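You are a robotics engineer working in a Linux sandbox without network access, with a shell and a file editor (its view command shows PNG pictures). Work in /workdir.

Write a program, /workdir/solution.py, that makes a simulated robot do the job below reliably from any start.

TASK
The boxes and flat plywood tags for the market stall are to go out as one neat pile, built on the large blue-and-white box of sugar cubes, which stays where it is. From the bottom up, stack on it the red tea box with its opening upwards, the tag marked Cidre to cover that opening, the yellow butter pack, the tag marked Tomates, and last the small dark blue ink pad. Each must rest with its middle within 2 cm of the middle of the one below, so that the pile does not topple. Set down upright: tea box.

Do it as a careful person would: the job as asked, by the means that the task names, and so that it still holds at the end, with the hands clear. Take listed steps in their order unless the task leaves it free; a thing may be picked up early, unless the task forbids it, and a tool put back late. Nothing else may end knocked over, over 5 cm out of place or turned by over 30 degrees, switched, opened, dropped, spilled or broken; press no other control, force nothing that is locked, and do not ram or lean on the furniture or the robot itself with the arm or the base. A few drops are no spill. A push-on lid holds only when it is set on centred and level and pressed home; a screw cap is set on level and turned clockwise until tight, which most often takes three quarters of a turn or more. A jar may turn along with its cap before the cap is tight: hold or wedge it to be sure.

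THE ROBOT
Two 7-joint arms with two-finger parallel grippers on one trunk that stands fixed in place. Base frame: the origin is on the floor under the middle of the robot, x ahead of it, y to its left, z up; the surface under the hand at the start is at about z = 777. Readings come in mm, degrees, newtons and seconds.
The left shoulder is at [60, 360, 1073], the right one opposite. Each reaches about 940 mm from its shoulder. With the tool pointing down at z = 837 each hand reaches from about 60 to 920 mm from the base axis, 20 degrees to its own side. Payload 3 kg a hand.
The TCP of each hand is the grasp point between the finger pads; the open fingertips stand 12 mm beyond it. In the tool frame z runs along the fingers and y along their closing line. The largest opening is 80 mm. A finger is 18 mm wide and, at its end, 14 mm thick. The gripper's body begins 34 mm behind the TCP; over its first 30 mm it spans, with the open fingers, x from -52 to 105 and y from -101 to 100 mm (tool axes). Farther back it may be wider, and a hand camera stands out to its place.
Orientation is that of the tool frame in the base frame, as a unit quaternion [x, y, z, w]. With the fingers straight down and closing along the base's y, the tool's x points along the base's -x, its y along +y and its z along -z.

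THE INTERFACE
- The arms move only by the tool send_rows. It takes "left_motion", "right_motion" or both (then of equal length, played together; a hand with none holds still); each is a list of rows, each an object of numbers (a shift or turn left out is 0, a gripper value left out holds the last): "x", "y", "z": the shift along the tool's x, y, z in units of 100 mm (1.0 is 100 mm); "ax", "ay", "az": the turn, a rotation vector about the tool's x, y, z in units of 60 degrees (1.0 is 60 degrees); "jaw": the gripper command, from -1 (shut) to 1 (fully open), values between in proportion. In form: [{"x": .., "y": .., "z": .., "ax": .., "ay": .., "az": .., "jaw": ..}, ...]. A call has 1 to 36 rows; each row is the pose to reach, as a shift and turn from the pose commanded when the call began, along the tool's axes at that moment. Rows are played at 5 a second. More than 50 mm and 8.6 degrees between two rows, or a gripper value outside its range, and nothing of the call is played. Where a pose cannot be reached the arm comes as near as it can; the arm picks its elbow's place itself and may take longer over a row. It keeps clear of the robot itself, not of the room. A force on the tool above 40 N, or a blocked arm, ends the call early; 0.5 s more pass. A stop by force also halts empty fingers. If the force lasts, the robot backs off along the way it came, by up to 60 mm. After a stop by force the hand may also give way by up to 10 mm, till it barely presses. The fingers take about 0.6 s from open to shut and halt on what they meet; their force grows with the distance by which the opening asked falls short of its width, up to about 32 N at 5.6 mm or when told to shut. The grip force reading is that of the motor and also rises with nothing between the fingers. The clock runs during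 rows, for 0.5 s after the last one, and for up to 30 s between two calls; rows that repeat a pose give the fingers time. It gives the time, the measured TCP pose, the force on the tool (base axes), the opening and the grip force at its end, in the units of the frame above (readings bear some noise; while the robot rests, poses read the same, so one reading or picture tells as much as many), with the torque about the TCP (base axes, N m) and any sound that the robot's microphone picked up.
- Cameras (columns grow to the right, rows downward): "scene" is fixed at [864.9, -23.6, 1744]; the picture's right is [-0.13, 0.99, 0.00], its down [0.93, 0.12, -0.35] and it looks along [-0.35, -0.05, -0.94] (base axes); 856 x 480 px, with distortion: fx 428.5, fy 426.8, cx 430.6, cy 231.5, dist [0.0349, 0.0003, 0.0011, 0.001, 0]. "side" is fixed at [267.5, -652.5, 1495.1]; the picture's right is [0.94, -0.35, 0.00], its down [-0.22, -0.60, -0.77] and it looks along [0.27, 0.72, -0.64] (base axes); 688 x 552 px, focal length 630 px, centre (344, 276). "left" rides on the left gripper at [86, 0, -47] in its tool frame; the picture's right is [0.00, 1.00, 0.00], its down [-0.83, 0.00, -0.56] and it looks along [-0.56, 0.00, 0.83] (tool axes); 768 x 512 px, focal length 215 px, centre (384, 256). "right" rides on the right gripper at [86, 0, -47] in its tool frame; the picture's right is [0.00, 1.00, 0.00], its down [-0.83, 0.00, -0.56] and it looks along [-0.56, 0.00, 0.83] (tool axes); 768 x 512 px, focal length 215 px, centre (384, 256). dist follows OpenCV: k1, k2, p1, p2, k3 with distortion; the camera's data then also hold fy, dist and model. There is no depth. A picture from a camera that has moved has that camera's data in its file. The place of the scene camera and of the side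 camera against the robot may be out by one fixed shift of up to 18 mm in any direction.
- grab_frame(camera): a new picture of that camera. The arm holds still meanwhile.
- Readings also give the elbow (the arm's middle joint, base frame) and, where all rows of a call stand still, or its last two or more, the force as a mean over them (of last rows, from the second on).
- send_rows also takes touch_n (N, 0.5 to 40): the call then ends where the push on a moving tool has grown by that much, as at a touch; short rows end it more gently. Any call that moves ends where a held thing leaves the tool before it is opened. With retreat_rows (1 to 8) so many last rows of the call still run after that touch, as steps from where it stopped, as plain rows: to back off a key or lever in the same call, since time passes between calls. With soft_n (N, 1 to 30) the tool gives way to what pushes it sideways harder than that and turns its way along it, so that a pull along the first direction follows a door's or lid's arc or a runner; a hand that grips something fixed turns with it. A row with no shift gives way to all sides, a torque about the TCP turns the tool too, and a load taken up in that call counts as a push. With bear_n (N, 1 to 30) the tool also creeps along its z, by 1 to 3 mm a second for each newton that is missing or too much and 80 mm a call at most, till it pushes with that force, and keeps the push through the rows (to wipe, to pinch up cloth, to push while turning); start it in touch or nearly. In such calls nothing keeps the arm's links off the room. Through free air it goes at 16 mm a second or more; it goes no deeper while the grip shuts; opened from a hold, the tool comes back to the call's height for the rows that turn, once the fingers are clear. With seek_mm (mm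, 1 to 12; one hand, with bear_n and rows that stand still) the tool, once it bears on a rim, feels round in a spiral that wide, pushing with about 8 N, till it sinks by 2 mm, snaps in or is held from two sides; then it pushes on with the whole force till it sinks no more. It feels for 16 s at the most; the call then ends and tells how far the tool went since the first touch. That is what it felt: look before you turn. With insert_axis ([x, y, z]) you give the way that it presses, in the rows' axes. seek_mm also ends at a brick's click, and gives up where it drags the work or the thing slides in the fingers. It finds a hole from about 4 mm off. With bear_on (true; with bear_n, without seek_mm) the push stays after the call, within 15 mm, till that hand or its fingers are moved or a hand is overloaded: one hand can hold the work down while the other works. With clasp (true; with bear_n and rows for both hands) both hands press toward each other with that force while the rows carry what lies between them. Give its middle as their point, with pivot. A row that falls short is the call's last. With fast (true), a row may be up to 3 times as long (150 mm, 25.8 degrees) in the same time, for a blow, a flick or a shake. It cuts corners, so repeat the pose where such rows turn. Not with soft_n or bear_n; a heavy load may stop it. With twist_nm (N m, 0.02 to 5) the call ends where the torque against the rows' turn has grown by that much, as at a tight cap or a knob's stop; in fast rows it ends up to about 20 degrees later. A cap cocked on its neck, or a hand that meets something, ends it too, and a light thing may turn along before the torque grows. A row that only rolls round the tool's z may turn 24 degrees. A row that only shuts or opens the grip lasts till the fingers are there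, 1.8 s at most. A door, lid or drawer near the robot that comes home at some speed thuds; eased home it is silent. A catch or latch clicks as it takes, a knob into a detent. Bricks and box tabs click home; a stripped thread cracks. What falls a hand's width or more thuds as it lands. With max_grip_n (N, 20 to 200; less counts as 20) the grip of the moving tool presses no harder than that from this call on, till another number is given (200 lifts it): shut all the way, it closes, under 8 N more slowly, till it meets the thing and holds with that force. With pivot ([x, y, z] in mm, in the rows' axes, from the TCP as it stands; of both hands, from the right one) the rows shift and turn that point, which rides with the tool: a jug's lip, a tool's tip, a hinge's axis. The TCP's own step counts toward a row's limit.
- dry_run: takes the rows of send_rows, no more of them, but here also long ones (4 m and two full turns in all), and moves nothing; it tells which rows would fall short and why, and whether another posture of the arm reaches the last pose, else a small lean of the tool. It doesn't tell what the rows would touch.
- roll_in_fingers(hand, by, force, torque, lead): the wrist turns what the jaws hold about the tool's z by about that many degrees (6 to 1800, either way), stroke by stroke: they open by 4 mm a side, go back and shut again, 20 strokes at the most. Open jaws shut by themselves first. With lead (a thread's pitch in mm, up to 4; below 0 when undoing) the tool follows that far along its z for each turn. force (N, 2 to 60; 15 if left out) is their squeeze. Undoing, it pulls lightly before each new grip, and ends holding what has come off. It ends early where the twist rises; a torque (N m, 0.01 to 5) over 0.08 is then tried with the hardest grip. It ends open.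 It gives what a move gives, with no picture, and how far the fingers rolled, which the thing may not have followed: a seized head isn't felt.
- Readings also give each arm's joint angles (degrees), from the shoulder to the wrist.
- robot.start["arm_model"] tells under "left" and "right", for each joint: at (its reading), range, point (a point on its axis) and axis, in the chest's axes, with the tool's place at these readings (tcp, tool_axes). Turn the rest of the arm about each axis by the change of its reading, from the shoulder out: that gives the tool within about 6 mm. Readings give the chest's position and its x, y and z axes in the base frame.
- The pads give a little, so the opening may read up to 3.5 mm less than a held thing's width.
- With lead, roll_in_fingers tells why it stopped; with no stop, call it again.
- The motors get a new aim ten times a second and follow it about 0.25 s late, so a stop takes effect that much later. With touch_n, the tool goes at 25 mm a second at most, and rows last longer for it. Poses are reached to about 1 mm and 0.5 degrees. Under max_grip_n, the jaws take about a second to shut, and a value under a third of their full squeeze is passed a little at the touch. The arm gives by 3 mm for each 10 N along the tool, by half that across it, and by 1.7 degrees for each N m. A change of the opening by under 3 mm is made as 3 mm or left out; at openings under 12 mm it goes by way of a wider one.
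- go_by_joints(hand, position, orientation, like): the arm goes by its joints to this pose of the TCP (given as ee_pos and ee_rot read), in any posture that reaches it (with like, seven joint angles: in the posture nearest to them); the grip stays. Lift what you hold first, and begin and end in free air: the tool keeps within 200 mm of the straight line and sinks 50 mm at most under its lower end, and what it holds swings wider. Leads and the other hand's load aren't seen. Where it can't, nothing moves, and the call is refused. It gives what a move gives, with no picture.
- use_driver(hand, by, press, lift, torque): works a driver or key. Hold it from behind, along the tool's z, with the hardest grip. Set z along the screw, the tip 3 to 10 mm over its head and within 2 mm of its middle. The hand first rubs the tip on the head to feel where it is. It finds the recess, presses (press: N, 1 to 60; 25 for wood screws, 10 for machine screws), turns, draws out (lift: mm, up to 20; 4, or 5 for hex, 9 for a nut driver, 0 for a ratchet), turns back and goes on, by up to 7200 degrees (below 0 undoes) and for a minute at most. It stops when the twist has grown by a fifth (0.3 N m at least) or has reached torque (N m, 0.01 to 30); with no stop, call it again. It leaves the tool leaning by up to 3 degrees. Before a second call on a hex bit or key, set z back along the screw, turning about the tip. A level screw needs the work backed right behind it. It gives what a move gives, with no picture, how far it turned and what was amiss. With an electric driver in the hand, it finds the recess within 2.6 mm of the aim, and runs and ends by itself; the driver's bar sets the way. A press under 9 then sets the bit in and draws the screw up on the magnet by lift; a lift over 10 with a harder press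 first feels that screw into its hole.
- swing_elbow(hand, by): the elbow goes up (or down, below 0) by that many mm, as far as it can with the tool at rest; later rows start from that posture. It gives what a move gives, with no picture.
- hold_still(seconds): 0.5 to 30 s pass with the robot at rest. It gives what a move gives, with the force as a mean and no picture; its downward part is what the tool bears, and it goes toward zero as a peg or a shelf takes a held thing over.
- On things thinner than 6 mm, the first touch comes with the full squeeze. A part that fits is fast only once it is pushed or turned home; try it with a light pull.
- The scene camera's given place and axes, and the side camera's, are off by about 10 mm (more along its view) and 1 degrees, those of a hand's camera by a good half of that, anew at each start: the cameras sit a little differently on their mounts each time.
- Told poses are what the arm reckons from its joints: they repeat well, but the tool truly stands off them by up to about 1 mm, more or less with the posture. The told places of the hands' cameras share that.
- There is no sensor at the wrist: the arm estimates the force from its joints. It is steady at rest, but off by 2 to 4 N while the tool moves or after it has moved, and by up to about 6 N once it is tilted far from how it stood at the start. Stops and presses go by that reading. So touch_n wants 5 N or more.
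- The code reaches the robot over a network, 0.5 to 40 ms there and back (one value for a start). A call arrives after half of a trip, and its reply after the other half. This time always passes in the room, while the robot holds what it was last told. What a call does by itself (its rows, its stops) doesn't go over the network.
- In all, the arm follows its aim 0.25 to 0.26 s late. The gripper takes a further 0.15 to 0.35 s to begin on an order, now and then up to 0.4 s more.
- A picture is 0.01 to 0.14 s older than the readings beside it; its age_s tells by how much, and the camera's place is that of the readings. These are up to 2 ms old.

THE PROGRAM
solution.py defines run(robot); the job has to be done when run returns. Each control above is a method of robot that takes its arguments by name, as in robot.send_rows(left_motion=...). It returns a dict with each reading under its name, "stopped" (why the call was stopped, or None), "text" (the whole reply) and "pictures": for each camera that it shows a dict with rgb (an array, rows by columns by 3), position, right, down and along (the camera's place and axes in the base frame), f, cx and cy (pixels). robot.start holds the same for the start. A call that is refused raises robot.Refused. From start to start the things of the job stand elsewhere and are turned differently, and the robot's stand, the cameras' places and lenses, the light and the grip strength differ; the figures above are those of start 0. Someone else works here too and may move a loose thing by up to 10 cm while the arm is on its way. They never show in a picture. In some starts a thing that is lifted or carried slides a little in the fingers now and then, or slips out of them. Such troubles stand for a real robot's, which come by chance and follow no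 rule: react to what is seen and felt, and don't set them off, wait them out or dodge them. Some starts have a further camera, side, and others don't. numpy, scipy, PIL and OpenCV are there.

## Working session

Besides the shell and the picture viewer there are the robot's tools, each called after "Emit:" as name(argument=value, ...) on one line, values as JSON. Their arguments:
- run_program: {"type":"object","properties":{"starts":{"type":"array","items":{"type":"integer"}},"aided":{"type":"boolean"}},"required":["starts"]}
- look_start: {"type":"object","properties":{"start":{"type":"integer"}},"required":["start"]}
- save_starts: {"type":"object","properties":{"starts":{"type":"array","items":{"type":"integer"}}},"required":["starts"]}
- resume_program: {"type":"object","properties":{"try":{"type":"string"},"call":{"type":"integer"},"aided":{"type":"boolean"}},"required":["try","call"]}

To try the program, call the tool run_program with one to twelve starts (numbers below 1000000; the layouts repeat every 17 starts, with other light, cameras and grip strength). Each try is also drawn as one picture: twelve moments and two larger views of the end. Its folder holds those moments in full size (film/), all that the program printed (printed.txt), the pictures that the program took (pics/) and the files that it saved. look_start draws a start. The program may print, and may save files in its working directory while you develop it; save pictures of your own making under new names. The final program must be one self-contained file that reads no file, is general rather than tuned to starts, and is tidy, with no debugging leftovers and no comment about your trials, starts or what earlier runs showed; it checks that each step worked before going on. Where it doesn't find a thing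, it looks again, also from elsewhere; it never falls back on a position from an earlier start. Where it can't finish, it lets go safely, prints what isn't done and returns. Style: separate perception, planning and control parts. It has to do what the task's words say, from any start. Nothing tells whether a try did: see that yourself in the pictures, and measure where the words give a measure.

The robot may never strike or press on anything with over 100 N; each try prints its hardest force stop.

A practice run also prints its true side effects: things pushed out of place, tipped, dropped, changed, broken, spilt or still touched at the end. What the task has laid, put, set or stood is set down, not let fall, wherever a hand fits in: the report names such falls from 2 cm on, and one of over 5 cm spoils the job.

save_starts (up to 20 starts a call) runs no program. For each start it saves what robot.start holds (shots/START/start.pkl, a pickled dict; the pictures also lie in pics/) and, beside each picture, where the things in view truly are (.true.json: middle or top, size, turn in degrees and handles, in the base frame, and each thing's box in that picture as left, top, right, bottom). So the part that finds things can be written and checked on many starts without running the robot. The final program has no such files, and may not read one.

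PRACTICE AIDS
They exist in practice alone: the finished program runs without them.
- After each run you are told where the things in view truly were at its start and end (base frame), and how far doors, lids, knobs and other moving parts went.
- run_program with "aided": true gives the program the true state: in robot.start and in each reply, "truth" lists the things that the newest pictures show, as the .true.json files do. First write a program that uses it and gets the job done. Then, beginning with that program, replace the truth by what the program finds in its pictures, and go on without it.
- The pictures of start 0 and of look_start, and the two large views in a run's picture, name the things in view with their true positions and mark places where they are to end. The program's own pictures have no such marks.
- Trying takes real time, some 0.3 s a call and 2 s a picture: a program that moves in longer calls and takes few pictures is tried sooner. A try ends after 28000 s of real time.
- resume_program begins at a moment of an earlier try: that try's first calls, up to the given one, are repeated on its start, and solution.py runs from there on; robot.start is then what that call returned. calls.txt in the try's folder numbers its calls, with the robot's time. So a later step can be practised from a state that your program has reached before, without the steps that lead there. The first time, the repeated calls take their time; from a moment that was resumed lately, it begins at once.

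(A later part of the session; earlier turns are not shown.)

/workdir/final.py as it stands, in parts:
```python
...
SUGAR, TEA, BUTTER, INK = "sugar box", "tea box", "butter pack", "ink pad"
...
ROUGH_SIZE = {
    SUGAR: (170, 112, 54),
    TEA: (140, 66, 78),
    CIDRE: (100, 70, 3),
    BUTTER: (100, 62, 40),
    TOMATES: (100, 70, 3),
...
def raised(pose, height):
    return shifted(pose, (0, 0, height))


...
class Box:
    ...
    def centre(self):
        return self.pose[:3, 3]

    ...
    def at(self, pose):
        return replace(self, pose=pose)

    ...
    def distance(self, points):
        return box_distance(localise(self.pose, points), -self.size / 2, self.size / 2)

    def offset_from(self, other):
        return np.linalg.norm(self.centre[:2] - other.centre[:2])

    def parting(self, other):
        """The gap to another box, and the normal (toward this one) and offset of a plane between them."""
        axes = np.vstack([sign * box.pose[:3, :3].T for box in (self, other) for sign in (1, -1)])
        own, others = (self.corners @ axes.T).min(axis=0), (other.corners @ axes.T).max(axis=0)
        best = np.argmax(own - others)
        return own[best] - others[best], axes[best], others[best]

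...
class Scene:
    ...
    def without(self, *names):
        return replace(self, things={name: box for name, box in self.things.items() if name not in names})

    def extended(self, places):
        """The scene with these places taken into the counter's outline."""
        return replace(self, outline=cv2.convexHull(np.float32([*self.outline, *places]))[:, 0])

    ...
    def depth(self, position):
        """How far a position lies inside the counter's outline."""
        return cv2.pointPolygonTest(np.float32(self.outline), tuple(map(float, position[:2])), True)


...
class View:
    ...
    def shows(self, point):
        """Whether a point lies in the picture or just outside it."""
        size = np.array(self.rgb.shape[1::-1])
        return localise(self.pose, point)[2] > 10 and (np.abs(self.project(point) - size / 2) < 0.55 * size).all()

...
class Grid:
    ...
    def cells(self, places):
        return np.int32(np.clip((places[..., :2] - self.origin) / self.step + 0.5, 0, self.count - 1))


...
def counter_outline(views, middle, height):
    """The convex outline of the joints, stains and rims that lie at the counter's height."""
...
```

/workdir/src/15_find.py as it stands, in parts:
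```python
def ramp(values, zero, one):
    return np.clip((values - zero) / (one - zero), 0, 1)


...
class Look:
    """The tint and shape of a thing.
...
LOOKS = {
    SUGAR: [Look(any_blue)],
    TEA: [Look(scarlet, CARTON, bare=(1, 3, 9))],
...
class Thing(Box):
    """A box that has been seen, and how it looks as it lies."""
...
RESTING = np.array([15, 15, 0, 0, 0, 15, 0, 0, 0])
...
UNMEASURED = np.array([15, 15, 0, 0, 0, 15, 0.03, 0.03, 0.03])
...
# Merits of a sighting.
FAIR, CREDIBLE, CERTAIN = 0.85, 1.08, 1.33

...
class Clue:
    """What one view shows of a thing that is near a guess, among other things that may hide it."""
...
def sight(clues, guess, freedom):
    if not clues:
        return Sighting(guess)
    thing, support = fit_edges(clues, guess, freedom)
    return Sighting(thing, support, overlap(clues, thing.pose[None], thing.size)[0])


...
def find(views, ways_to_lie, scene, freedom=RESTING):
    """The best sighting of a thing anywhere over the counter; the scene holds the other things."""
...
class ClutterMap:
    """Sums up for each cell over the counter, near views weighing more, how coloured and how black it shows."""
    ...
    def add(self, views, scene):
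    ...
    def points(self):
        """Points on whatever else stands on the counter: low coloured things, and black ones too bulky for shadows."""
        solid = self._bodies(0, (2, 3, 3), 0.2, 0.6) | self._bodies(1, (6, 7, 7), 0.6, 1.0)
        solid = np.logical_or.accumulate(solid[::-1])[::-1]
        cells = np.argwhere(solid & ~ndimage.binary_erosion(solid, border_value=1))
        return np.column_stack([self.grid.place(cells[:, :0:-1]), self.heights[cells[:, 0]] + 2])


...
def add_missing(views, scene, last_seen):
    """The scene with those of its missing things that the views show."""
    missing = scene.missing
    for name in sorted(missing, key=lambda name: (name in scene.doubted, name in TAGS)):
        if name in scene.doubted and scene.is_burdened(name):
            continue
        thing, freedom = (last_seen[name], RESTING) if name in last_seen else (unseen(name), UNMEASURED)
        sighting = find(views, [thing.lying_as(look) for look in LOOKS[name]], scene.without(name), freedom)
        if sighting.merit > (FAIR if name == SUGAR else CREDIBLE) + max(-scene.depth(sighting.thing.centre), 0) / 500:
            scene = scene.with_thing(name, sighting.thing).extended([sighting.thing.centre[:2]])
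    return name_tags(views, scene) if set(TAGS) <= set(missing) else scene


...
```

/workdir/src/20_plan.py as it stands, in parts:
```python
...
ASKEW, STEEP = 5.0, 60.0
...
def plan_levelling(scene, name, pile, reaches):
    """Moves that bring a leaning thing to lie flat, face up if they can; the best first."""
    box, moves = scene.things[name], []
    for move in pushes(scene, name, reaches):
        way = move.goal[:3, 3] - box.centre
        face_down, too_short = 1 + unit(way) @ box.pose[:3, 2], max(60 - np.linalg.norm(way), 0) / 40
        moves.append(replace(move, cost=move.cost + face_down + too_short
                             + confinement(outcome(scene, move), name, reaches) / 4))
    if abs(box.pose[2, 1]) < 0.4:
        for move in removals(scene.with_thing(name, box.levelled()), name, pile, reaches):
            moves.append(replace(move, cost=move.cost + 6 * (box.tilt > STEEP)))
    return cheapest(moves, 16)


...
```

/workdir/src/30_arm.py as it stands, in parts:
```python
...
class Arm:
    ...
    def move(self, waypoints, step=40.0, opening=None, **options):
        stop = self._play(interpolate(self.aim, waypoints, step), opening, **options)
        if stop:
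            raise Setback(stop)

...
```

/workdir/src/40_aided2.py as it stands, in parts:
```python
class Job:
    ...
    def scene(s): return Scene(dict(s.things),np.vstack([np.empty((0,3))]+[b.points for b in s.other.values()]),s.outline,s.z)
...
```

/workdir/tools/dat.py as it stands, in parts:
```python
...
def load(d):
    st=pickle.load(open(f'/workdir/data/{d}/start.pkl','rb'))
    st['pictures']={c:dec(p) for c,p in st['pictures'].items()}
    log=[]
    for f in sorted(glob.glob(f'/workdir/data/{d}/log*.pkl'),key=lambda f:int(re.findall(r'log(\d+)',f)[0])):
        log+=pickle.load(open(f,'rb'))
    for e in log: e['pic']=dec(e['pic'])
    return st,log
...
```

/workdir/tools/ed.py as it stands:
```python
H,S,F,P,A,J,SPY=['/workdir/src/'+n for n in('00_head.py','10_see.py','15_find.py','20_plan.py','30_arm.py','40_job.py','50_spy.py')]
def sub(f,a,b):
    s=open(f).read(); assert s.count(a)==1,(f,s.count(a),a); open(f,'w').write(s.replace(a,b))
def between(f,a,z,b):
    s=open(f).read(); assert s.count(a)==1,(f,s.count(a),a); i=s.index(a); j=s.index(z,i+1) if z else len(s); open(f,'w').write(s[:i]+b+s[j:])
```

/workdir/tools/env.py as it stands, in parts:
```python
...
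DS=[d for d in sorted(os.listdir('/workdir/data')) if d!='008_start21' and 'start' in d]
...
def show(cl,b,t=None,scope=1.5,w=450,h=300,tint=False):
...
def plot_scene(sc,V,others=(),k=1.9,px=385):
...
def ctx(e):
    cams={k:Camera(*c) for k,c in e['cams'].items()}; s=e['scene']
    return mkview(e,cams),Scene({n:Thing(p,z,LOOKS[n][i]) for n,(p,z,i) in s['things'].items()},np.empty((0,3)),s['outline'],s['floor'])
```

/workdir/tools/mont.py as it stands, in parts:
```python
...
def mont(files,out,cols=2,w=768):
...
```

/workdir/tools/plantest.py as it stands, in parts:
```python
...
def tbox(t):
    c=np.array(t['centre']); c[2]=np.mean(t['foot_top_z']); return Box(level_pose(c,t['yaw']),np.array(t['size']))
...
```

```bash
cd /workdir && awk '/FIND #1[5-7]/{f=1} f' runs/014_start79/printed.txt | head -36 | cut -c1-165; echo; grep -B10 "hand met" runs/014_start80/printed.txt | cut -c1-165; echo; grep -B6 "does not show" runs/014_start81/printed.txt | cut -c1-165; echo; grep  "sugar\|limit\|COUNTER\|NO PLAN" runs/014_start69/printed.txt | cut -c1-165; echo;  grep  "COUNTER\|FIND\|Tomates\|ink" runs/014_start67/printed.txt | cut -c1-165
```

```text
  FIND #172 tag Cidre 5 views sup 0.90 ov 0.57 merit 1.30 at [520. 252. 798.] yaw 3 tilt 34 err [-1.3  0.4  0.3] -0.2 ttilt 33 [100.  69.   3.] 1.4s
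  TRACK #172 tea box 5 sup 0.83 ov 0.61 merit 1.25 gap 1.3 0.7 at [647. 290. 861.] yaw -177 tilt 0 err [ 0.   1.2 -0.9] -0.1 ttilt 0
  TRACK #172 tag Cidre 5 sup 1.00 ov 0.57 merit 1.40 gap 0.1 0.1 at [520. 252. 798.] yaw 3 tilt 34 err [-1.2  0.4  0.2] -0.2 ttilt 33
  TRACK #172 sugar box 5 sup 0.79 ov 0.69 merit 1.27 gap 0.3 0.3 at [645. 290. 795.] yaw -178 tilt 0 err [ 0.4  0.7 -0.7] -0.7 ttilt 0
  TRACK #172 butter pack 5 sup 0.89 ov 0.77 merit 1.42 gap 0.8 0.0 at [543. 144. 788.] yaw 175 tilt 0 err [-0.3  0.  -1.2] 0.3 ttilt 0
  TRACK #172 ink pad 5 sup 0.96 ov 0.92 merit 1.60 gap 0.9 0.2 at [425. 133. 775.] yaw 175 tilt 0 err [-1.7  0.5 -0.5] -0.3 ttilt 0
  TRACK #172 tag Cidre 5 sup 1.00 ov 0.67 merit 1.47 gap 0.8 0.1 at [373. 357. 770.] yaw 175 tilt 0 err [-2.3  0.7 -0.4] -0.2 ttilt 0
  CLUTTER #172 4617 0.2s
   #173 t=184.5 l n=13 [307.4, 607.8, 1132.6] F=[2.4, 0.8, 4.0] w=79.6 g=0.0  
PLAN #174 tag Cidre REMOVE right cost 1.6 grip [4. 0. 6.] [3. 8.] [3. 8.] by [-100.    0.   -0.] 80 3.9s
   #175 t=188.9 r n=19 [520.1, 252.1, 870.3] F=[-1.4, -0.5, -0.4] w=80.1 g=0.0  
  TRACK #176 tag Cidre 1 sup 1.00 ov 0.70 merit 1.49 gap 1.3 1.8 at [520. 252. 799.] yaw 2 tilt 33 err [-0.8 -0.4  1.1] -0.6 ttilt 33
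   #177 t=189.6 r n=1 [520.9, 251.5, 856.0] F=[-2.2, -1.0, -0.4] w=80.1 g=0.1  
   #178 t=191.9 r n=9 [521.1, 251.7, 811.7] F=[-1.0, 0.1, -1.6] w=80.1 g=0.1  
   #179 t=195.2 r n=14 [521.2, 251.4, 799.3] F=[-1.8, -0.4, -1.3] w=80.1 g=0.1  
  CONFIRM tag Cidre sup 1.00 ov 0.70 merit 1.49 gap 0.3 0.2 at [520. 252. 799.] yaw 3 tilt 33 err [-0.8  0.   1. ] -0.3 ttilt 33
   #181 t=196.8 r n=2 [521.1, 251.5, 799.4] F=[-1.2, -0.4, -0.5] w=69.4 g=17.7  
   #182 t=197.8 r n=2 [521.1, 250.9, 826.9] F=[-1.3, -0.6, -1.3] w=69.4 g=17.7  
  TRACK #183 tag Cidre held sup 0.96 ov 0.70 merit 1.45 gap 0.6 0.9 at [520. 251. 826.] yaw 3 tilt 34 err [-1.1  0.   0. ] -0.5 ttilt 34
   #184 t=199.9 r n=7 [421.5, 252.0, 848.6] F=[-0.1, 1.2, 0.2] w=69.4 g=18.5  
  TRACK #185 tag Cidre held sup 0.96 ov 0.60 merit 1.38 gap 3.1 2.8 at [419. 252. 846.] yaw 2 tilt 30 err [-1.3  0.1  0.3] 0.3 ttilt 30
   #186 t=200.7 r n=1 [421.8, 252.0, 848.2] F=[-0.3, 1.1, 0.4] w=69.4 g=18.6  
   #187 t=202.0 r n=4 [421.4, 252.1, 833.0] F=[-1.4, 0.3, 0.0] w=69.4 g=18.2  
   #188 t=208.6 r n=36 [422.4, 252.1, 797.2] F=[-0.3, -0.7, 0.0] w=69.4 g=18.0 stopped in row 31 (right hand): the force on the tool changed by as mu 
  LOWER early -27.9
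   #189 t=209.9 r n=2 [421.8, 252.6, 797.3] F=[-0.8, -0.3, -0.4] w=80.1 g=0.0  
   #190 t=211.2 r n=4 [421.6, 251.6, 862.4] F=[-1.2, -1.1, 0.0] w=80.1 g=0.1  
  TRACK #191 tag Cidre 1 sup 0.40 ov 0.47 merit 0.73 gap 8.7 0.6 at [415. 260. 798.] yaw 3 tilt 0 err [-9.2  7.4 27.3] 0.0 ttilt 0 BIGERR
Setback with the tag Cidre: the tag Cidre does not show where it should be
   #192 t=212.6 r n=4 [422.1, 251.5, 927.4] F=[-1.8, -1.3, 0.0] w=80.1 g=0.0  
   #193 t=216.9 r n=18 [411.0, -360.8, 1133.1] F=[-0.9, 0.7, 0.6] w=80.1 g=0.2  
   #195 t=219.6 l n=10 [392.0, 260.3, 1058.4] F=[2.9, 1.3, 0.2] w=79.6 g=0.1  
   #198 t=221.9 l n=9 [438.6, 309.1, 998.8] F=[2.8, 1.9, 2.8] w=79.6 g=0.0  
   #201 t=224.3 l n=9 [469.4, 236.4, 968.7] F=[0.8, 0.5, 1.9] w=79.6 g=0.0  
   #204 t=226.6 l n=9 [403.5, 194.7, 998.7] F=[2.4, 1.2, 4.0] w=79.6 g=0.0  
   #207 t=229.0 l n=9 [421.0, 251.4, 958.8] F=[2.7, -0.6, 0.8] w=79.6 g=0.0  

  LOWER early 0.1
   #124 t=155.3 l n=2 [674.7, 207.8, 820.1] F=[0.5, 0.7, 1.7] w=72.5 g=0.1  
   #125 t=156.7 l n=4 [674.1, 208.0, 885.4] F=[1.5, -0.3, 0.2] w=72.5 g=0.1  
  TRACK #126 butter pack 1 sup 0.89 ov 0.76 merit 1.42 gap 0.7 0.4 at [674. 208. 809.] yaw 7 tilt 0 err [-1.6 -0.   1.1] 1.0 ttilt 0
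   #127 t=165.0 l n=17 [310.0, 609.5, 1131.7] F=[0.8, -1.8, 0.6] w=72.5 g=0.0  
PLAN #128 ink pad REMOVE right cost 3.2 grip [ 0.  0. 11.] [  6. -16.] [  6. -16.] by [ 275. -100.    0.] 73 3.6s
   #129 t=170.5 r n=21 [248.0, 297.7, 870.5] F=[0.1, 1.7, -0.6] w=72.7 g=0.0  
  TRACK #130 ink pad 1 sup 0.80 ov 0.94 merit 1.46 gap 0.1 0.4 at [247. 299. 795.] yaw 6 tilt 0 err [1.4 0.1 0.2] -0.3 ttilt 0
   #131 t=171.3 r n=1 [247.2, 300.0, 857.2] F=[0.1, 0.0, -0.3] w=72.7 g=0.1  
   #132 t=174.2 r n=11 [247.5, 300.0, 816.1] F=[1.3, 0.5, 0.9] w=72.7 g=0.1 stopped in row 11 (right hand): the force on the tool changed by as mu 
Setback with the ink pad: the hand met something on its way down

PLAN #94 tea box REMOVE left cost 4.3 grip [33. -0. 33.] [-1. 16.] [-1. 16.] by [ -25. -325.    0.] 80 1.3s
   #95 t=94.8 l n=4 [722.0, 659.2, 909.8] F=[-0.1, -0.4, 2.4] w=80.1 g=0.1  
  TRACK #96 tea box 1 sup 0.93 ov 0.00 merit 0.93 gap 4.2 0.0 at [694. 659. 812.] yaw -1 tilt 0 err [ 2.4  0.9 -0.6] 0.3 ttilt 0
   #97 t=95.8 l n=1 [726.4, 659.2, 894.2] F=[0.0, 0.0, 0.5] w=80.1 g=0.0  
   #98 t=98.3 l n=10 [726.8, 658.4, 845.8] F=[-0.3, 0.2, 2.4] w=80.1 g=0.0  
  CONFIRM tea box sup 0.71 ov 0.00 merit 0.71 gap 4.3 1.3 at [698. 658. 812.] yaw 1 tilt 0 err [ 6.2  0.  -0.6] 1.5 ttilt 0
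Setback with the tea box: the tea box does not show where it should be

  COUNTER 10 views 771.0 [771.0] 4.0s
  FIND #32 sugar box 10 views sup 0.58 ov 0.45 merit 0.89 at [334. 492. 798.] yaw 83 tilt 0 err [ 0.7 -0.1 -0.4] 0.6 ttilt 0 [167. 107.  53.] 1.8s
  COUNTER 10 views 770.4 [771.0] 4.2s
  FIND #64 sugar box 10 views sup 0.55 ov 0.39 merit 0.83 at [333. 493. 797.] yaw 82 tilt 0 err [ 0.3 -1.1 -0.6] 0.5 ttilt 0 [167. 109.  53.] 1.6s
  COUNTER 10 views 771.5 [771.0] 3.7s
  FIND #96 sugar box 10 views sup 0.54 ov 0.31 merit 0.76 at [525. 901. 810.] yaw -178 tilt 11 err [-430.7  132.    12.1] -79.6 ttilt 0 BIGERR [170. 112.  54.] 1.5s
  COUNTER 10 views 770.9 [771.0] 4.0s
  FIND #128 sugar box 10 views sup 0.61 ov 0.46 merit 0.93 at [332. 493. 797.] yaw 83 tilt 0 err [ 0.3 -2.1 -0.9] 1.1 ttilt 0 [168. 105.  52.] 1.7s
  TRACK #174 sugar box 5 sup 0.68 ov 0.56 merit 1.07 gap 1.0 0.5 at [333. 493. 797.] yaw 84 tilt 0 err [ 0.1 -1.1 -0.9] 1.6 ttilt 0
  CONFIRM sugar box sup 0.32 ov 0.64 merit 0.77 gap 1.2 1.2 at [334. 493. 797.] yaw 82 tilt 0 err [ 0.   0.1 -0.9] 0.4 ttilt 0
Setback with the tea box: the sugar box does not show where it should be
  CONFIRM sugar box sup 0.38 ov 0.54 merit 0.76 gap 2.0 2.1 at [335. 493. 797.] yaw 81 tilt 0 err [ 0.1  0.9 -0.9] -0.6 ttilt 0
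   #284 t=328.6 l n=14 [354.3, 184.6, 783.6] F=[-0.6, -2.0, 0.2] w=77.5 g=0.1 stopped in row 9 (left hand): the force on the tool passed its limit a 

  COUNTER 10 views 767.1 [769.0] 4.6s
  FIND #32 sugar box 10 views sup 0.85 ov 0.66 merit 1.31 at [821. -22. 794.] yaw 48 tilt 0 err [-1.8  2.8 -2.2] 0.4 ttilt 0 [168. 110.  53.] 2.0s
  FIND #32 tea box 10 views sup 0.92 ov 0.79 merit 1.47 at [929. 110. 806.] yaw 142 tilt 0 err [ 1.   4.4 -1.7] 0.2 ttilt 0 [139.  66.  78.] 0.4s
  FIND #32 butter pack 10 views sup 0.96 ov 0.82 merit 1.54 at [ 642. -330.  786.] yaw 144 tilt 0 err [ 2.6  0.5 -2.5] 1.8 ttilt 0 [100.  60.  39.] 0.3s
  FIND #32 ink pad 10 views sup 0.93 ov 0.84 merit 1.52 at [ 510. -250.  774.] yaw 142 tilt 0 err [ 1.6 -2.  -1.7] 0.3 ttilt 0 [89. 58. 14.] 0.3s
  FIND #32 tag Cidre 10 views sup 0.99 ov 0.73 merit 1.50 at [451.  49. 769.] yaw 142 tilt 0 err [-2.1 -0.5 -1.9] 0.1 ttilt 0 [100.  71.   3.] 0.3s
  FIND #32 tag Cidre 10 views sup 1.00 ov 0.69 merit 1.48 at [592. 100. 769.] yaw 142 tilt 0 err [-2.1  0.4 -1.9] 0.2 ttilt 0 [100.  70.   3.] 1.2s
  TRACK #47 ink pad 5 sup 0.95 ov 0.91 merit 1.59 gap 1.8 0.1 at [ 509. -248.  774.] yaw 142 tilt 0 err [ 0.1 -1.  -1.7] 0.2 ttilt 0
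PLAN #161 tag Tomates STACK right cost 6.0 grip [-24.   0.  13.] [142.  12.] [48. 12.] by [369. -74. 176.] 80 3.8s
  TRACK #163 tag Tomates 1 sup 0.93 ov 0.77 merit 1.47 gap 2.7 0.2 at [452.  51. 769.] yaw 142 tilt 0 err [-3.   1.6 -1.9] 0.1 ttilt 0
  CONFIRM tag Tomates sup 0.67 ov 0.72 merit 1.17 gap 9.0 0.5 at [446.  58. 769.] yaw 143 tilt 0 err [-11.6   3.6  -1.9] 0.6 ttilt 0 BIGERR
Setback with the tag Tomates: the tag Tomates does not show where it should be
  TRACK #187 tag Tomates 5 sup 1.00 ov 0.76 merit 1.53 gap 3.0 0.1 at [453.  48. 769.] yaw 142 tilt 0 err [-0.   0.6 -1.9] 0.2 ttilt 0
PLAN #188 tag Tomates STACK right cost 6.0 grip [24.  0. 13.] [-38.  12.] [48. 12.] by [367. -74. 176.] 80 3.6s
  TRACK #190 tag Tomates 1 sup 1.00 ov 0.70 merit 1.49 gap 2.0 0.0 at [454.  47. 769.] yaw 142 tilt 0 err [ 1.5 -0.7 -1.9] 0.2 ttilt 0
  CONFIRM tag Tomates sup 0.71 ov 0.73 merit 1.23 gap 5.8 0.5 at [459.  44. 769.] yaw 142 tilt 0 err [ 7.1  0.4 -1.9] -0.3 ttilt 0
  TRACK #198 tag Tomates held sup 0.99 ov 0.78 merit 1.53 gap 3.3 0.4 at [456.  45. 798.] yaw 142 tilt 0 err [ 3.6  0.  -0.7] 0.2 ttilt 0
  TRACK #200 tag Tomates held sup 0.97 ov 0.81 merit 1.54 gap 3.5 0.7 at [823. -22. 969.] yaw -132 tilt 0 err [ 4.7  0.2 -0.3] -0.5 ttilt 1
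  TRACK #206 tag Tomates 1 sup 1.00 ov 0.70 merit 1.49 gap 2.1 0.3 at [822. -27. 945.] yaw -131 tilt 0 err [ 2.3 -0.7 -0.9] -0.2 ttilt 0
PLAN #208 ink pad STACK right cost 2.3 grip [ 7.  0. 11.] [-38.  24.] [49. 24.] by [312. 222. 179.] 72 0.1s
  TRACK #210 ink pad 1 sup 0.86 ov 0.77 merit 1.40 gap 0.2 0.2 at [ 509. -248.  774.] yaw 142 tilt 0 err [-0.1 -1.1 -1.7] 0.0 ttilt 0
  CONFIRM ink pad sup 0.66 ov 0.12 merit 0.74 gap 14.3 2.4 at [ 523. -252.  774.] yaw 144 tilt 0 err [13.2  4.  -1.7] 2.4 ttilt 0 BIGERR
Setback with the ink pad: the ink pad does not show where it should be
  TRACK #229 ink pad 5 sup 0.96 ov 0.88 merit 1.58 gap 1.1 0.2 at [ 510. -248.  774.] yaw 142 tilt 0 err [ 0.9 -0.7 -1.7] 0.2 ttilt 0
PLAN #230 ink pad STACK right cost 2.4 grip [ 0.  0. 11.] [-38.  24.] [49. 24.] by [311. 222. 179.] 72 4.4s
  TRACK #232 ink pad 1 sup 0.86 ov 0.78 merit 1.40 gap 0.7 0.2 at [ 510. -247.  774.] yaw 142 tilt 0 err [ 0.3 -0.3 -1.7] -0.1 ttilt 0
  CONFIRM ink pad sup 0.49 ov 0.17 merit 0.60 gap 10.3 5.6 at [ 519. -252.  774.] yaw 148 tilt 0 err [10.4  1.7 -1.7] 5.6 ttilt 0 BIGERR
  TRACK #238 ink pad held sup 0.69 ov 0.15 merit 0.80 gap 2.2 0.6 at [ 509. -247.  809.] yaw 142 tilt 1 err [ 0.2  0.3 -0.2] 0.2 ttilt 0
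  TRACK #240 ink pad held sup 0.80 ov 0.03 merit 0.82 gap 2.9 6.1 at [823. -24. 980.] yaw -131 tilt 6 err [ 3.4  0.2 -3.5] 0.7 ttilt 0
  CONFIRM tag Tomates sup 0.89 ov 0.50 merit 1.24 gap 0.5 0.2 at [822. -27. 945.] yaw -132 tilt 0 err [ 2.2 -0.3 -0.9] -0.5 ttilt 0
  TRACK #246 ink pad 1 sup 0.94 ov 0.87 merit 1.55 gap 2.3 0.0 at [821. -29. 953.] yaw -131 tilt 0 err [-1.1 -1.4  0.3] 0.7 ttilt 0
```

```bash
cd /workdir && grep -c "dry" runs/014*/printed.txt | tr '\n' ' '; echo; grep -B2 -A1 "dry" runs/014_start69/printed.txt | cut -c1-250 | awk 'NR<5 || !/dry/' | head -20; cat > /tmp/a.py <<'E'
exec(open('/workdir/tools/env.py').read())
st,log=load('014_start69')
print(st['arm_model']['left']['range'])
E=[e for e in log if e['n']>175][0]; sc=ctx(E)[1]
for e in log: e['cams']=E['cams']
T=[tbox(t) for t in log[3]['truth'] if t['name']==SUGAR][0]
ims=[]
for e in log[:10]+[e for e in log if 160<e['n']<=174]:
    v=ctx(e)[0]; b=sc.things[SUGAR]
    if v.shows(b.centre): ims.append(show(Clue(v,b,sc.without(SUGAR).things.values()),b,T))
mont(ims[:12],'viz/m.png',3,450)
for e in log:
    if 240<e['n']<300: print(e['n'],e['cam'],e['read']['left_joint angles'],e['read']['left_elbow'])
E
python3 /tmp/a.py
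```

```text
runs/014_start67/printed.txt:0 runs/014_start69/printed.txt:24 runs/014_start75/printed.txt:0 runs/014_start76/printed.txt:0 runs/014_start77/printed.txt:0 runs/014_start78/printed.txt:0 runs/014_start79/printed.txt:0 runs/014_start80/printed.txt:0 runs/014_start81/printed.txt:0 runs/014_start82/printed.txt:0 runs/014_start83/printed.txt:0 runs/014_start85/printed.txt:0 
   #265 t=319.7 l n=4 [336.6, 526.9, 942.3] F=[-0.7, 0.8, -0.7] w=77.5 g=0.0  
  TRACK #266 tea box 1 sup 0.89 ov 0.93 merit 1.54 gap 0.3 0.0 at [333. 493. 863.] yaw 84 tilt 0 err [-1.2  1.1 -0.8] -0.2 ttilt 0
  dry left hand would fall short: row 10, 11 (row 10: joint 2, 7 at its end (1 is at the shoulder); short by 9.0 mm and 37.0 degrees; another posture of the arm reaches the last pose)
  dry left hand would fall short: row 10, 11 (row 10: joint 2, 7 at its end (1 is at the shoulder); short by 9.0 mm and 40.0 degrees; another posture of the arm reaches the last pose)
PLAN #279 tag Cidre STACK left cost 3.3 grip [16.  0. 11.] [-5.  0.] [-96.   0.] by [-36. 311. 130.] 80 0.2s
--
   #300 t=345.5 l n=4 [333.8, 506.8, 979.0] F=[0.9, -0.6, 0.6] w=80.2 g=0.0  
  TRACK #301 tag Cidre 1 sup 1.00 ov 0.73 merit 1.51 gap 1.2 0.2 at [333. 492. 903.] yaw 84 tilt 0 err [ 0.1  1.  -1.3] -0.1 ttilt 0
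PLAN #314 butter pack STACK left cost 1.9 grip [0. 0. 0.] [-3. 16.] [-96.  16.] by [-420.  127.  134.] 74 0.2s
[[-164.0, 164.0], [-99.0, 99.0], [-164.0, 164.0], [6.0, 174.0], [-164.0, 164.0], [-33.0, 179.0], [-209.0, 119.0]]
242 left [10.4, 57.5, -52.4, 59.5, 36.7, 101.3, -16.1] [361.1, 371.0, 1200.2]
245 left [27.8, 54.5, -64.5, 75.2, 48.5, 79.1, 47.7] [341.1, 296.1, 1228.1]
248 left [27.9, 46.1, -56.5, 94.1, 49.0, 50.7, -27.0] [320.8, 298.9, 1259.0]
251 left [20.5, 49.3, -48.3, 92.2, 48.9, 52.6, -49.9] [339.1, 320.7, 1238.0]
254 left [17.7, 55.2, -44.2, 90.8, 53.4, 48.1, -52.3] [357.0, 325.1, 1204.8]
258 left [19.2, 51.0, -46.5, 91.8, 50.0, 51.1, -50.0] [345.1, 324.0, 1228.0]
260 left [13.8, -31.4, -54.9, 164.6, -28.6, 44.0, -109.3] [-45.0, 455.1, 1367.0]
266 left [11.3, -36.3, -50.9, 163.4, -28.0, 50.1, -108.6] [-70.0, 451.0, 1359.0]
281 left [38.7, -5.2, -8.0, 166.7, -1.6, 18.6, 27.4] [108.0, 336.1, 1395.1]
290 left [36.2, 11.0, -3.5, 164.3, 6.7, 4.6, 21.2] [177.1, 281.0, 1367.0]
293 left [39.1, 3.9, -7.5, 165.8, 2.1, 10.3, 24.6] [147.0, 302.9, 1383.1]
295 left [12.7, -40.3, -49.0, 167.5, -40.0, 49.4, -96.0] [-84.7, 457.0, 1349.1]
```

View /workdir/viz/m.png

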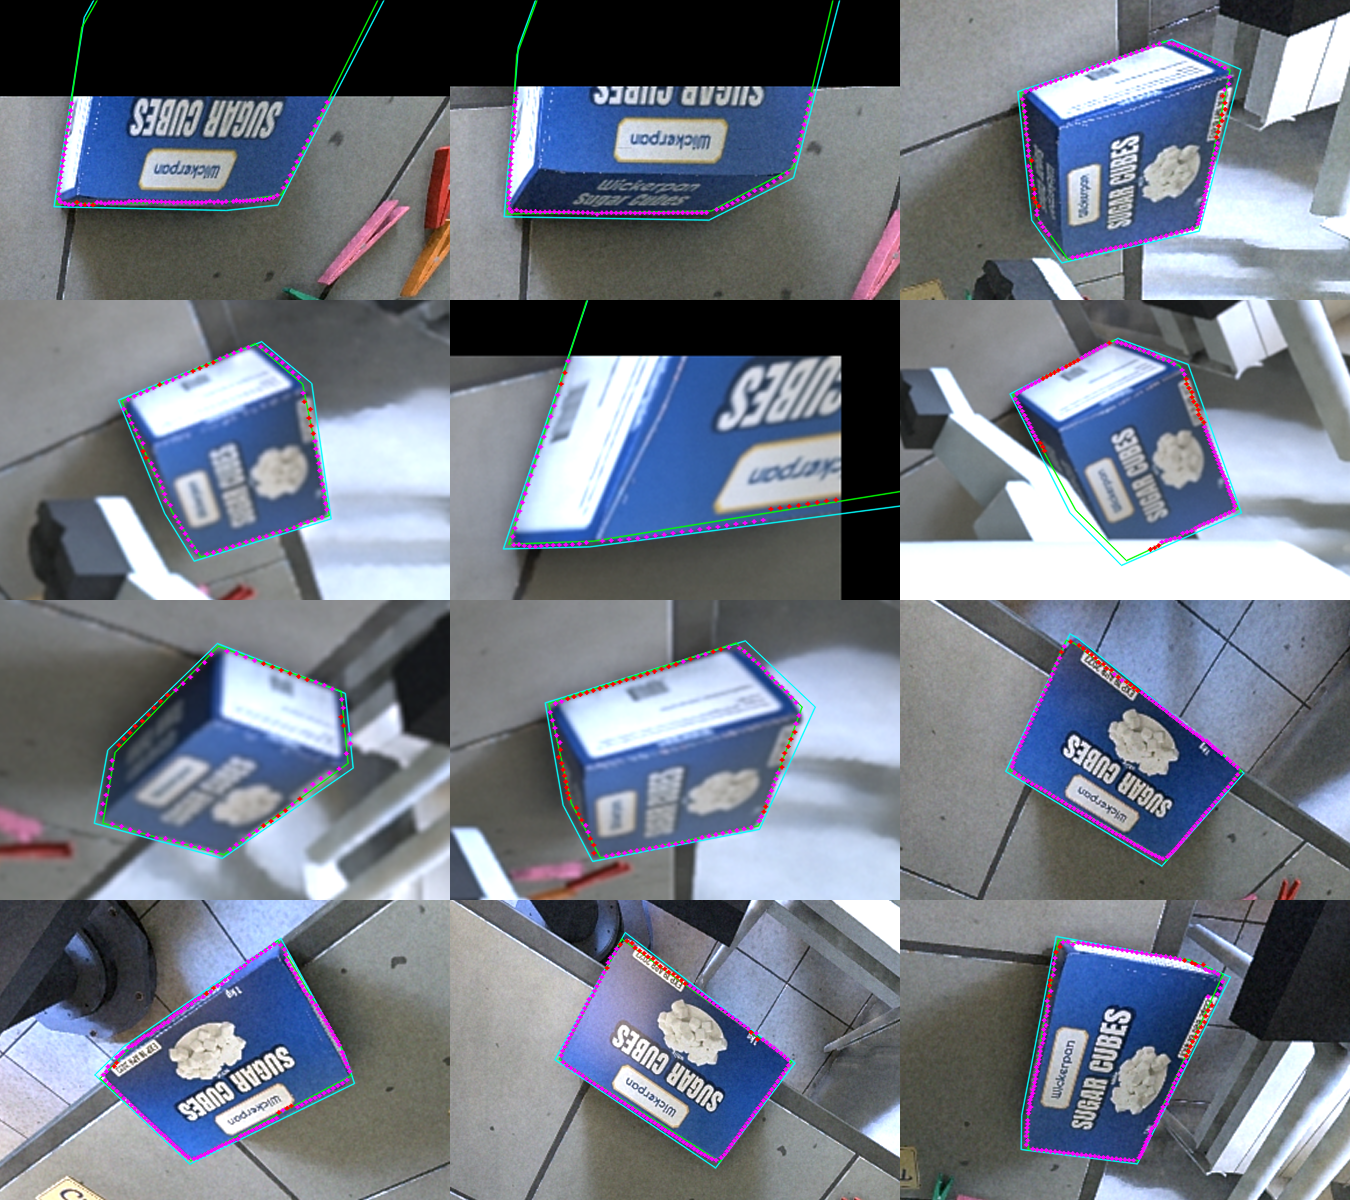

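```bash
cd /workdir && cat >> tools/env.py <<'E'
RECENT=[d for d in DS if d[:3] in('012','013','014','015','016','017')]
def logged_survey(d):
    st,log=load(d); E=[e for e in log if e['scene']['things']][0]; sc=ctx([e for e in log if len(e['scene']['things'])==6][0])[1]; V=[]
    for e in log[:10]: e['cams']=E['cams']; V.append(ctx(e)[0])
    return log,V,sc
E
cat > /tmp/a.py <<'E'
exec(open('/workdir/tools/env.py').read())
def b2(red, blue, bright): return ramp(blue - 0.5 * red, 0.3, 0.6) * ramp(blue, 0.15, 0.3)
VAR=[Look(any_blue),Look(any_blue,bare=(1,3)),Look(b2),Look(b2,bare=(1,3))]
R=[];C=[]
for d in RECENT:
    if d[:3]=='013' and d!='013_start72': continue
    log,V,sc=logged_survey(d); T=[tbox(t) for e in log[:10] for t in e['truth'] if t['name']==SUGAR][0]
    row=[]
    e=[e for e in log if e['note'].startswith('tea box:watch_load')][-1]; v,s2=ctx(e); held=[tbox(t) for t in e['truth'] if t['name']==TEA][0]
    for lk in VAR:
        s=find(V,[Thing(np.eye(4),np.array(ROUGH_SIZE[SUGAR],float),lk)],replace(sc,things={}),UNMEASURED)
        c=sight([Clue(v,s.thing,[*s2.without(SUGAR).things.values(),held])],s.thing,RESTING)
        row.append((s.merit,s.thing.offset_from(T),c.merit,c.thing.offset_from(T)))
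    R.append(row)
    if min(r[0] for r in row)<1.18: print(d,np.round(row,2).tolist(),flush=True)
R=np.array(R); print(R.mean(0).round(2),R.min(0).round(2),R.max(0).round(2),sep='\n')
E
python3 /tmp/a.py
```

```text
012_start24 [[1.2, 0.25, 1.1, 0.81], [1.36, 0.53, 1.31, 0.79], [1.12, 0.28, 1.11, 0.74], [1.29, 0.57, 1.32, 0.76]]
012_start51 [[1.18, 2.78, 1.11, 1.24], [1.35, 2.05, 1.33, 0.46], [1.1, 2.46, 1.06, 0.98], [1.28, 2.05, 1.29, 0.48]]
012_start52 [[1.07, 1.47, 0.97, 0.78], [1.24, 2.46, 1.34, 0.96], [0.96, 1.61, 0.87, 0.87], [1.16, 2.6, 1.34, 0.75]]
012_start53 [[1.21, 1.59, 1.63, 0.32], [1.35, 1.65, 1.63, 0.86], [1.15, 1.22, 1.63, 0.52], [1.33, 1.49, 1.63, 0.99]]
012_start54 [[1.2, 0.26, 1.42, 2.56], [1.29, 0.44, 1.31, 0.37], [1.15, 0.17, 1.27, 2.82], [1.24, 0.38, 1.27, 0.5]]
012_start55 [[1.24, 2.63, 1.57, 1.23], [1.37, 1.82, 1.38, 0.83], [1.18, 2.61, 1.57, 0.78], [1.33, 2.87, 1.37, 0.75]]
012_start56 [[1.18, 0.41, 1.48, 1.25], [1.33, 0.65, 1.4, 1.12], [1.06, 0.43, 1.48, 0.97], [1.25, 0.5, 1.42, 1.11]]
014_start69 [[0.9, 0.73, 0.81, 0.86], [1.13, 2.14, 1.24, 1.43], [0.72, 0.99, 0.86, 1.0], [1.0, 2.42, 1.27, 1.26]]
014_start75 [[1.15, 1.27, 1.1, 0.6], [1.34, 1.52, 1.48, 0.62], [1.04, 1.39, 1.09, 0.52], [1.26, 1.64, 1.48, 0.36]]
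014_start77 [[1.13, 0.84, 1.68, 2.18], [1.31, 1.26, 1.6, 2.95], [1.06, 1.03, 1.63, 1.87], [1.25, 1.44, 1.57, 2.8]]
014_start79 [[1.26, 1.16, 1.35, 1.35], [1.4, 1.46, 1.55, 0.64], [1.16, 1.04, 1.32, 1.25], [1.36, 1.55, 1.59, 1.59]]
014_start82 [[1.09, 0.91, 1.32, 3.38], [1.28, 0.76, 1.46, 0.51], [1.01, 0.79, 1.34, 3.33], [1.19, 0.43, 1.48, 0.37]]
014_start85 [[1.21, 2.82, 1.13, 0.61], [1.37, 2.58, 1.29, 0.93], [1.13, 3.01, 1.03, 0.73], [1.3, 2.72, 1.3, 0.58]]
[[1.22 1.42 1.33 1.44]
 [1.35 1.69 1.43 1.02]
 [1.14 1.59 1.31 1.45]
 [1.29 1.91 1.42 1.01]]
[[0.9  0.16 0.81 0.23]
 [1.13 0.44 1.18 0.37]
 [0.72 0.17 0.86 0.08]
 [1.   0.38 1.22 0.15]]
[[1.4  3.29 1.68 5.7 ]
 [1.44 3.9  1.64 2.95]
 [1.32 4.14 1.63 5.8 ]
 [1.41 4.39 1.63 2.84]]
```

```bash
cd /workdir && cat > /tmp/e.py <<'E'
exec(open('/workdir/tools/ed.py').read())
sub(F,"SUGAR: [Look(any_blue)],","SUGAR: [Look(any_blue, bare=(1, 3))],")
sub(F,"FAIR, CREDIBLE, CERTAIN = 0.85, 1.08, 1.33","FAIR, LIKELY, CREDIBLE, CERTAIN = 0.85, 1.0, 1.08, 1.33")
sub(F,"sighting.merit > (FAIR if name == SUGAR else CREDIBLE) + max(-scene.depth(sighting.thing.centre), 0) / 500:","sighting.merit > LIKELY + np.clip(-scene.depth(sighting.thing.centre) / 300, 0, 0.2):")
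sub(P,"            moves.append(replace(move, cost=move.cost + 6 * (box.tilt > STEEP)))","""            flat = raised(move.goal, scene.floor - box.at(move.goal).bottom)
            moves.append(replace(move, goal=flat, cost=move.cost + 6 * (box.tilt > STEEP)))""")
E
python3 /tmp/e.py; grep -A22 "^PLAN #8" runs/014_start67/printed.txt | cut -c1-150|head -26;  cat > /tmp/a.py <<'E'
exec(open('/workdir/tools/env.py').read())
for d in RECENT:
    if d[:3]=='013': continue
    log,V,sc=logged_survey(d); mid=np.mean([b.centre for b in sc.things.values()],0)
    s=replace(sc,outline=counter_outline(V,mid[:2],sc.floor)); print(d[9:],min((round(s.depth(b.centre)),n[:5]) for n,b in sc.things.items()),end='; ')
E
python3 /tmp/a.py
```

```text
24 (54, 'tag T'); 51 (32, 'ink p'); 52 (-15, 'sugar'); 53 (7, 'ink p'); 54 (62, 'ink p'); 55 (-238, 'tea b'); 56 (70, 'butte'); 57 (117, 'tag T'); 59 (14, 'butte'); 67 (50, 'ink p'); 69 (-39, 'sugar'); 75 (53, 'tag T'); 76 (12, 'butte'); 77 (25, 'tea b'); 78 (19, 'tag T'); 79 (-17, 'tea b'); 80 (-126, 'tea b'); 81 (39, 'ink p'); 82 (86, 'ink p'); 83 (60, 'ink p'); 85 (8, 'ink p'); 
```

```bash
cd /workdir && cat > /tmp/e.py <<'E'
exec(open('/workdir/tools/ed.py').read())
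sub(F,"""        if sighting.merit > LIKELY + np.clip(-scene.depth(sighting.thing.centre) / 300, 0, 0.2):""","""        strayed = (name in last_seen) * ramp(scene.depth(sighting.thing.centre), 0, -50)
        if sighting.merit > LIKELY + 0.2 * strayed:""")
E
python3 /tmp/e.py; cat > tools/cluttest3.py <<'E'
exec(open('/workdir/tools/env.py').read())
ims=[]
for d in RECENT:
    if d[:3]<'014': continue
    log,V,sc=logged_survey(d); E=[e for e in log if 'survey' in e['note']]; last=log[len(E)]; sc=ctx(last)[1]; O={}
    for e in E:
        e['cams']=last['cams']
        for t in e['truth']:
            if 'size' in t and any(k in t['name'] for k in('peg','stamp','ashtray')): O[(t['name'],)+tuple(np.round(np.array(t['centre'])/15))]=tbox(t)
    V=[ctx(e)[0] for e in E]; out=[]
    for k in (0,1):
        m=ClutterMap(sc.extended(np.vstack([b.centre[:2]+[(90,90),(-90,-90)] for b in sc.things.values()])))
        m.counter[:]=0; cv2.fillConvexPoly(m.counter,m.grid.cells(sc.outline),1)
        if k:
            for b in sc.things.values(): cv2.circle(m.counter,m.grid.cells(b.centre),35,1,-1)
        m.add(V,sc); C=m.points()
        D=np.array([b.distance(C) for b in O.values()]); s=[b for n,b in O.items() if 'stamp' in n[0]]; cov=-1
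        if s:
            ring=np.array([[*s[0].centre[:2]+11*np.array([np.cos(a),np.sin(a)]),s[0].top-6] for a in np.arange(0,6.3,.5)]); cov=cKDTree(C).query(ring)[0].max()
        ph=C[D.min(0)>12]; near=min([b.distance(ph).min(initial=999) for n,b in sc.things.items() if n!=SUGAR])
        out.append('cov %3.0f ph %4d nearest %3.0f missed %d'%(cov,len(ph),near,(D.min(1)>5).sum()))
    print(d[4:].ljust(8),len(V),' | '.join(out),'stamp gap',round(min(s[0].parting(b)[0] for b in sc.things.values())) if s else '')
    ims.append(plot_scene(replace(sc,clutter=C),V[:10],O.values(),k=2.1))
mont(ims,'viz/m.png',4,385)
E
python3 tools/cluttest3.py
```

```text
start67  25 cov   4 ph  736 nearest   7 missed 0 | cov   4 ph  736 nearest   7 missed 0 stamp gap 17
start69  65 cov  10 ph 3400 nearest  25 missed 0 | cov  10 ph 3400 nearest  25 missed 0 stamp gap 15
start75  25 cov   7 ph  875 nearest  43 missed 0 | cov   7 ph  875 nearest  43 missed 0 stamp gap 33
start76  35 cov   8 ph  495 nearest  30 missed 0 | cov   8 ph  495 nearest  30 missed 0 stamp gap 39
start77  30 cov   6 ph  747 nearest  42 missed 0 | cov   6 ph  747 nearest  42 missed 0 stamp gap 40
start78  35 cov   3 ph  357 nearest 157 missed 4 | cov   3 ph  432 nearest  24 missed 3 stamp gap 38
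start79  30 cov   5 ph  858 nearest   6 missed 3 | cov   5 ph  858 nearest   6 missed 3 stamp gap 39
start80  30 cov   6 ph  640 nearest  74 missed 2 | cov   6 ph  640 nearest  74 missed 2 stamp gap 72
start81  30 cov  14 ph 2229 nearest   7 missed 2 | cov  14 ph 2229 nearest   7 missed 2 stamp gap 43
start82  25 cov   9 ph  628 nearest  31 missed 0 | cov   9 ph  628 nearest  31 missed 0 stamp gap 25
start83  30 cov   6 ph  629 nearest 138 missed 2 | cov   6 ph  629 nearest 138 missed 2 stamp gap 62
start85  35 cov   8 ph  783 nearest  54 missed 1 | cov   8 ph  783 nearest  54 missed 1 stamp gap 58<string>:41: RuntimeWarning: All-NaN slice encountered
```

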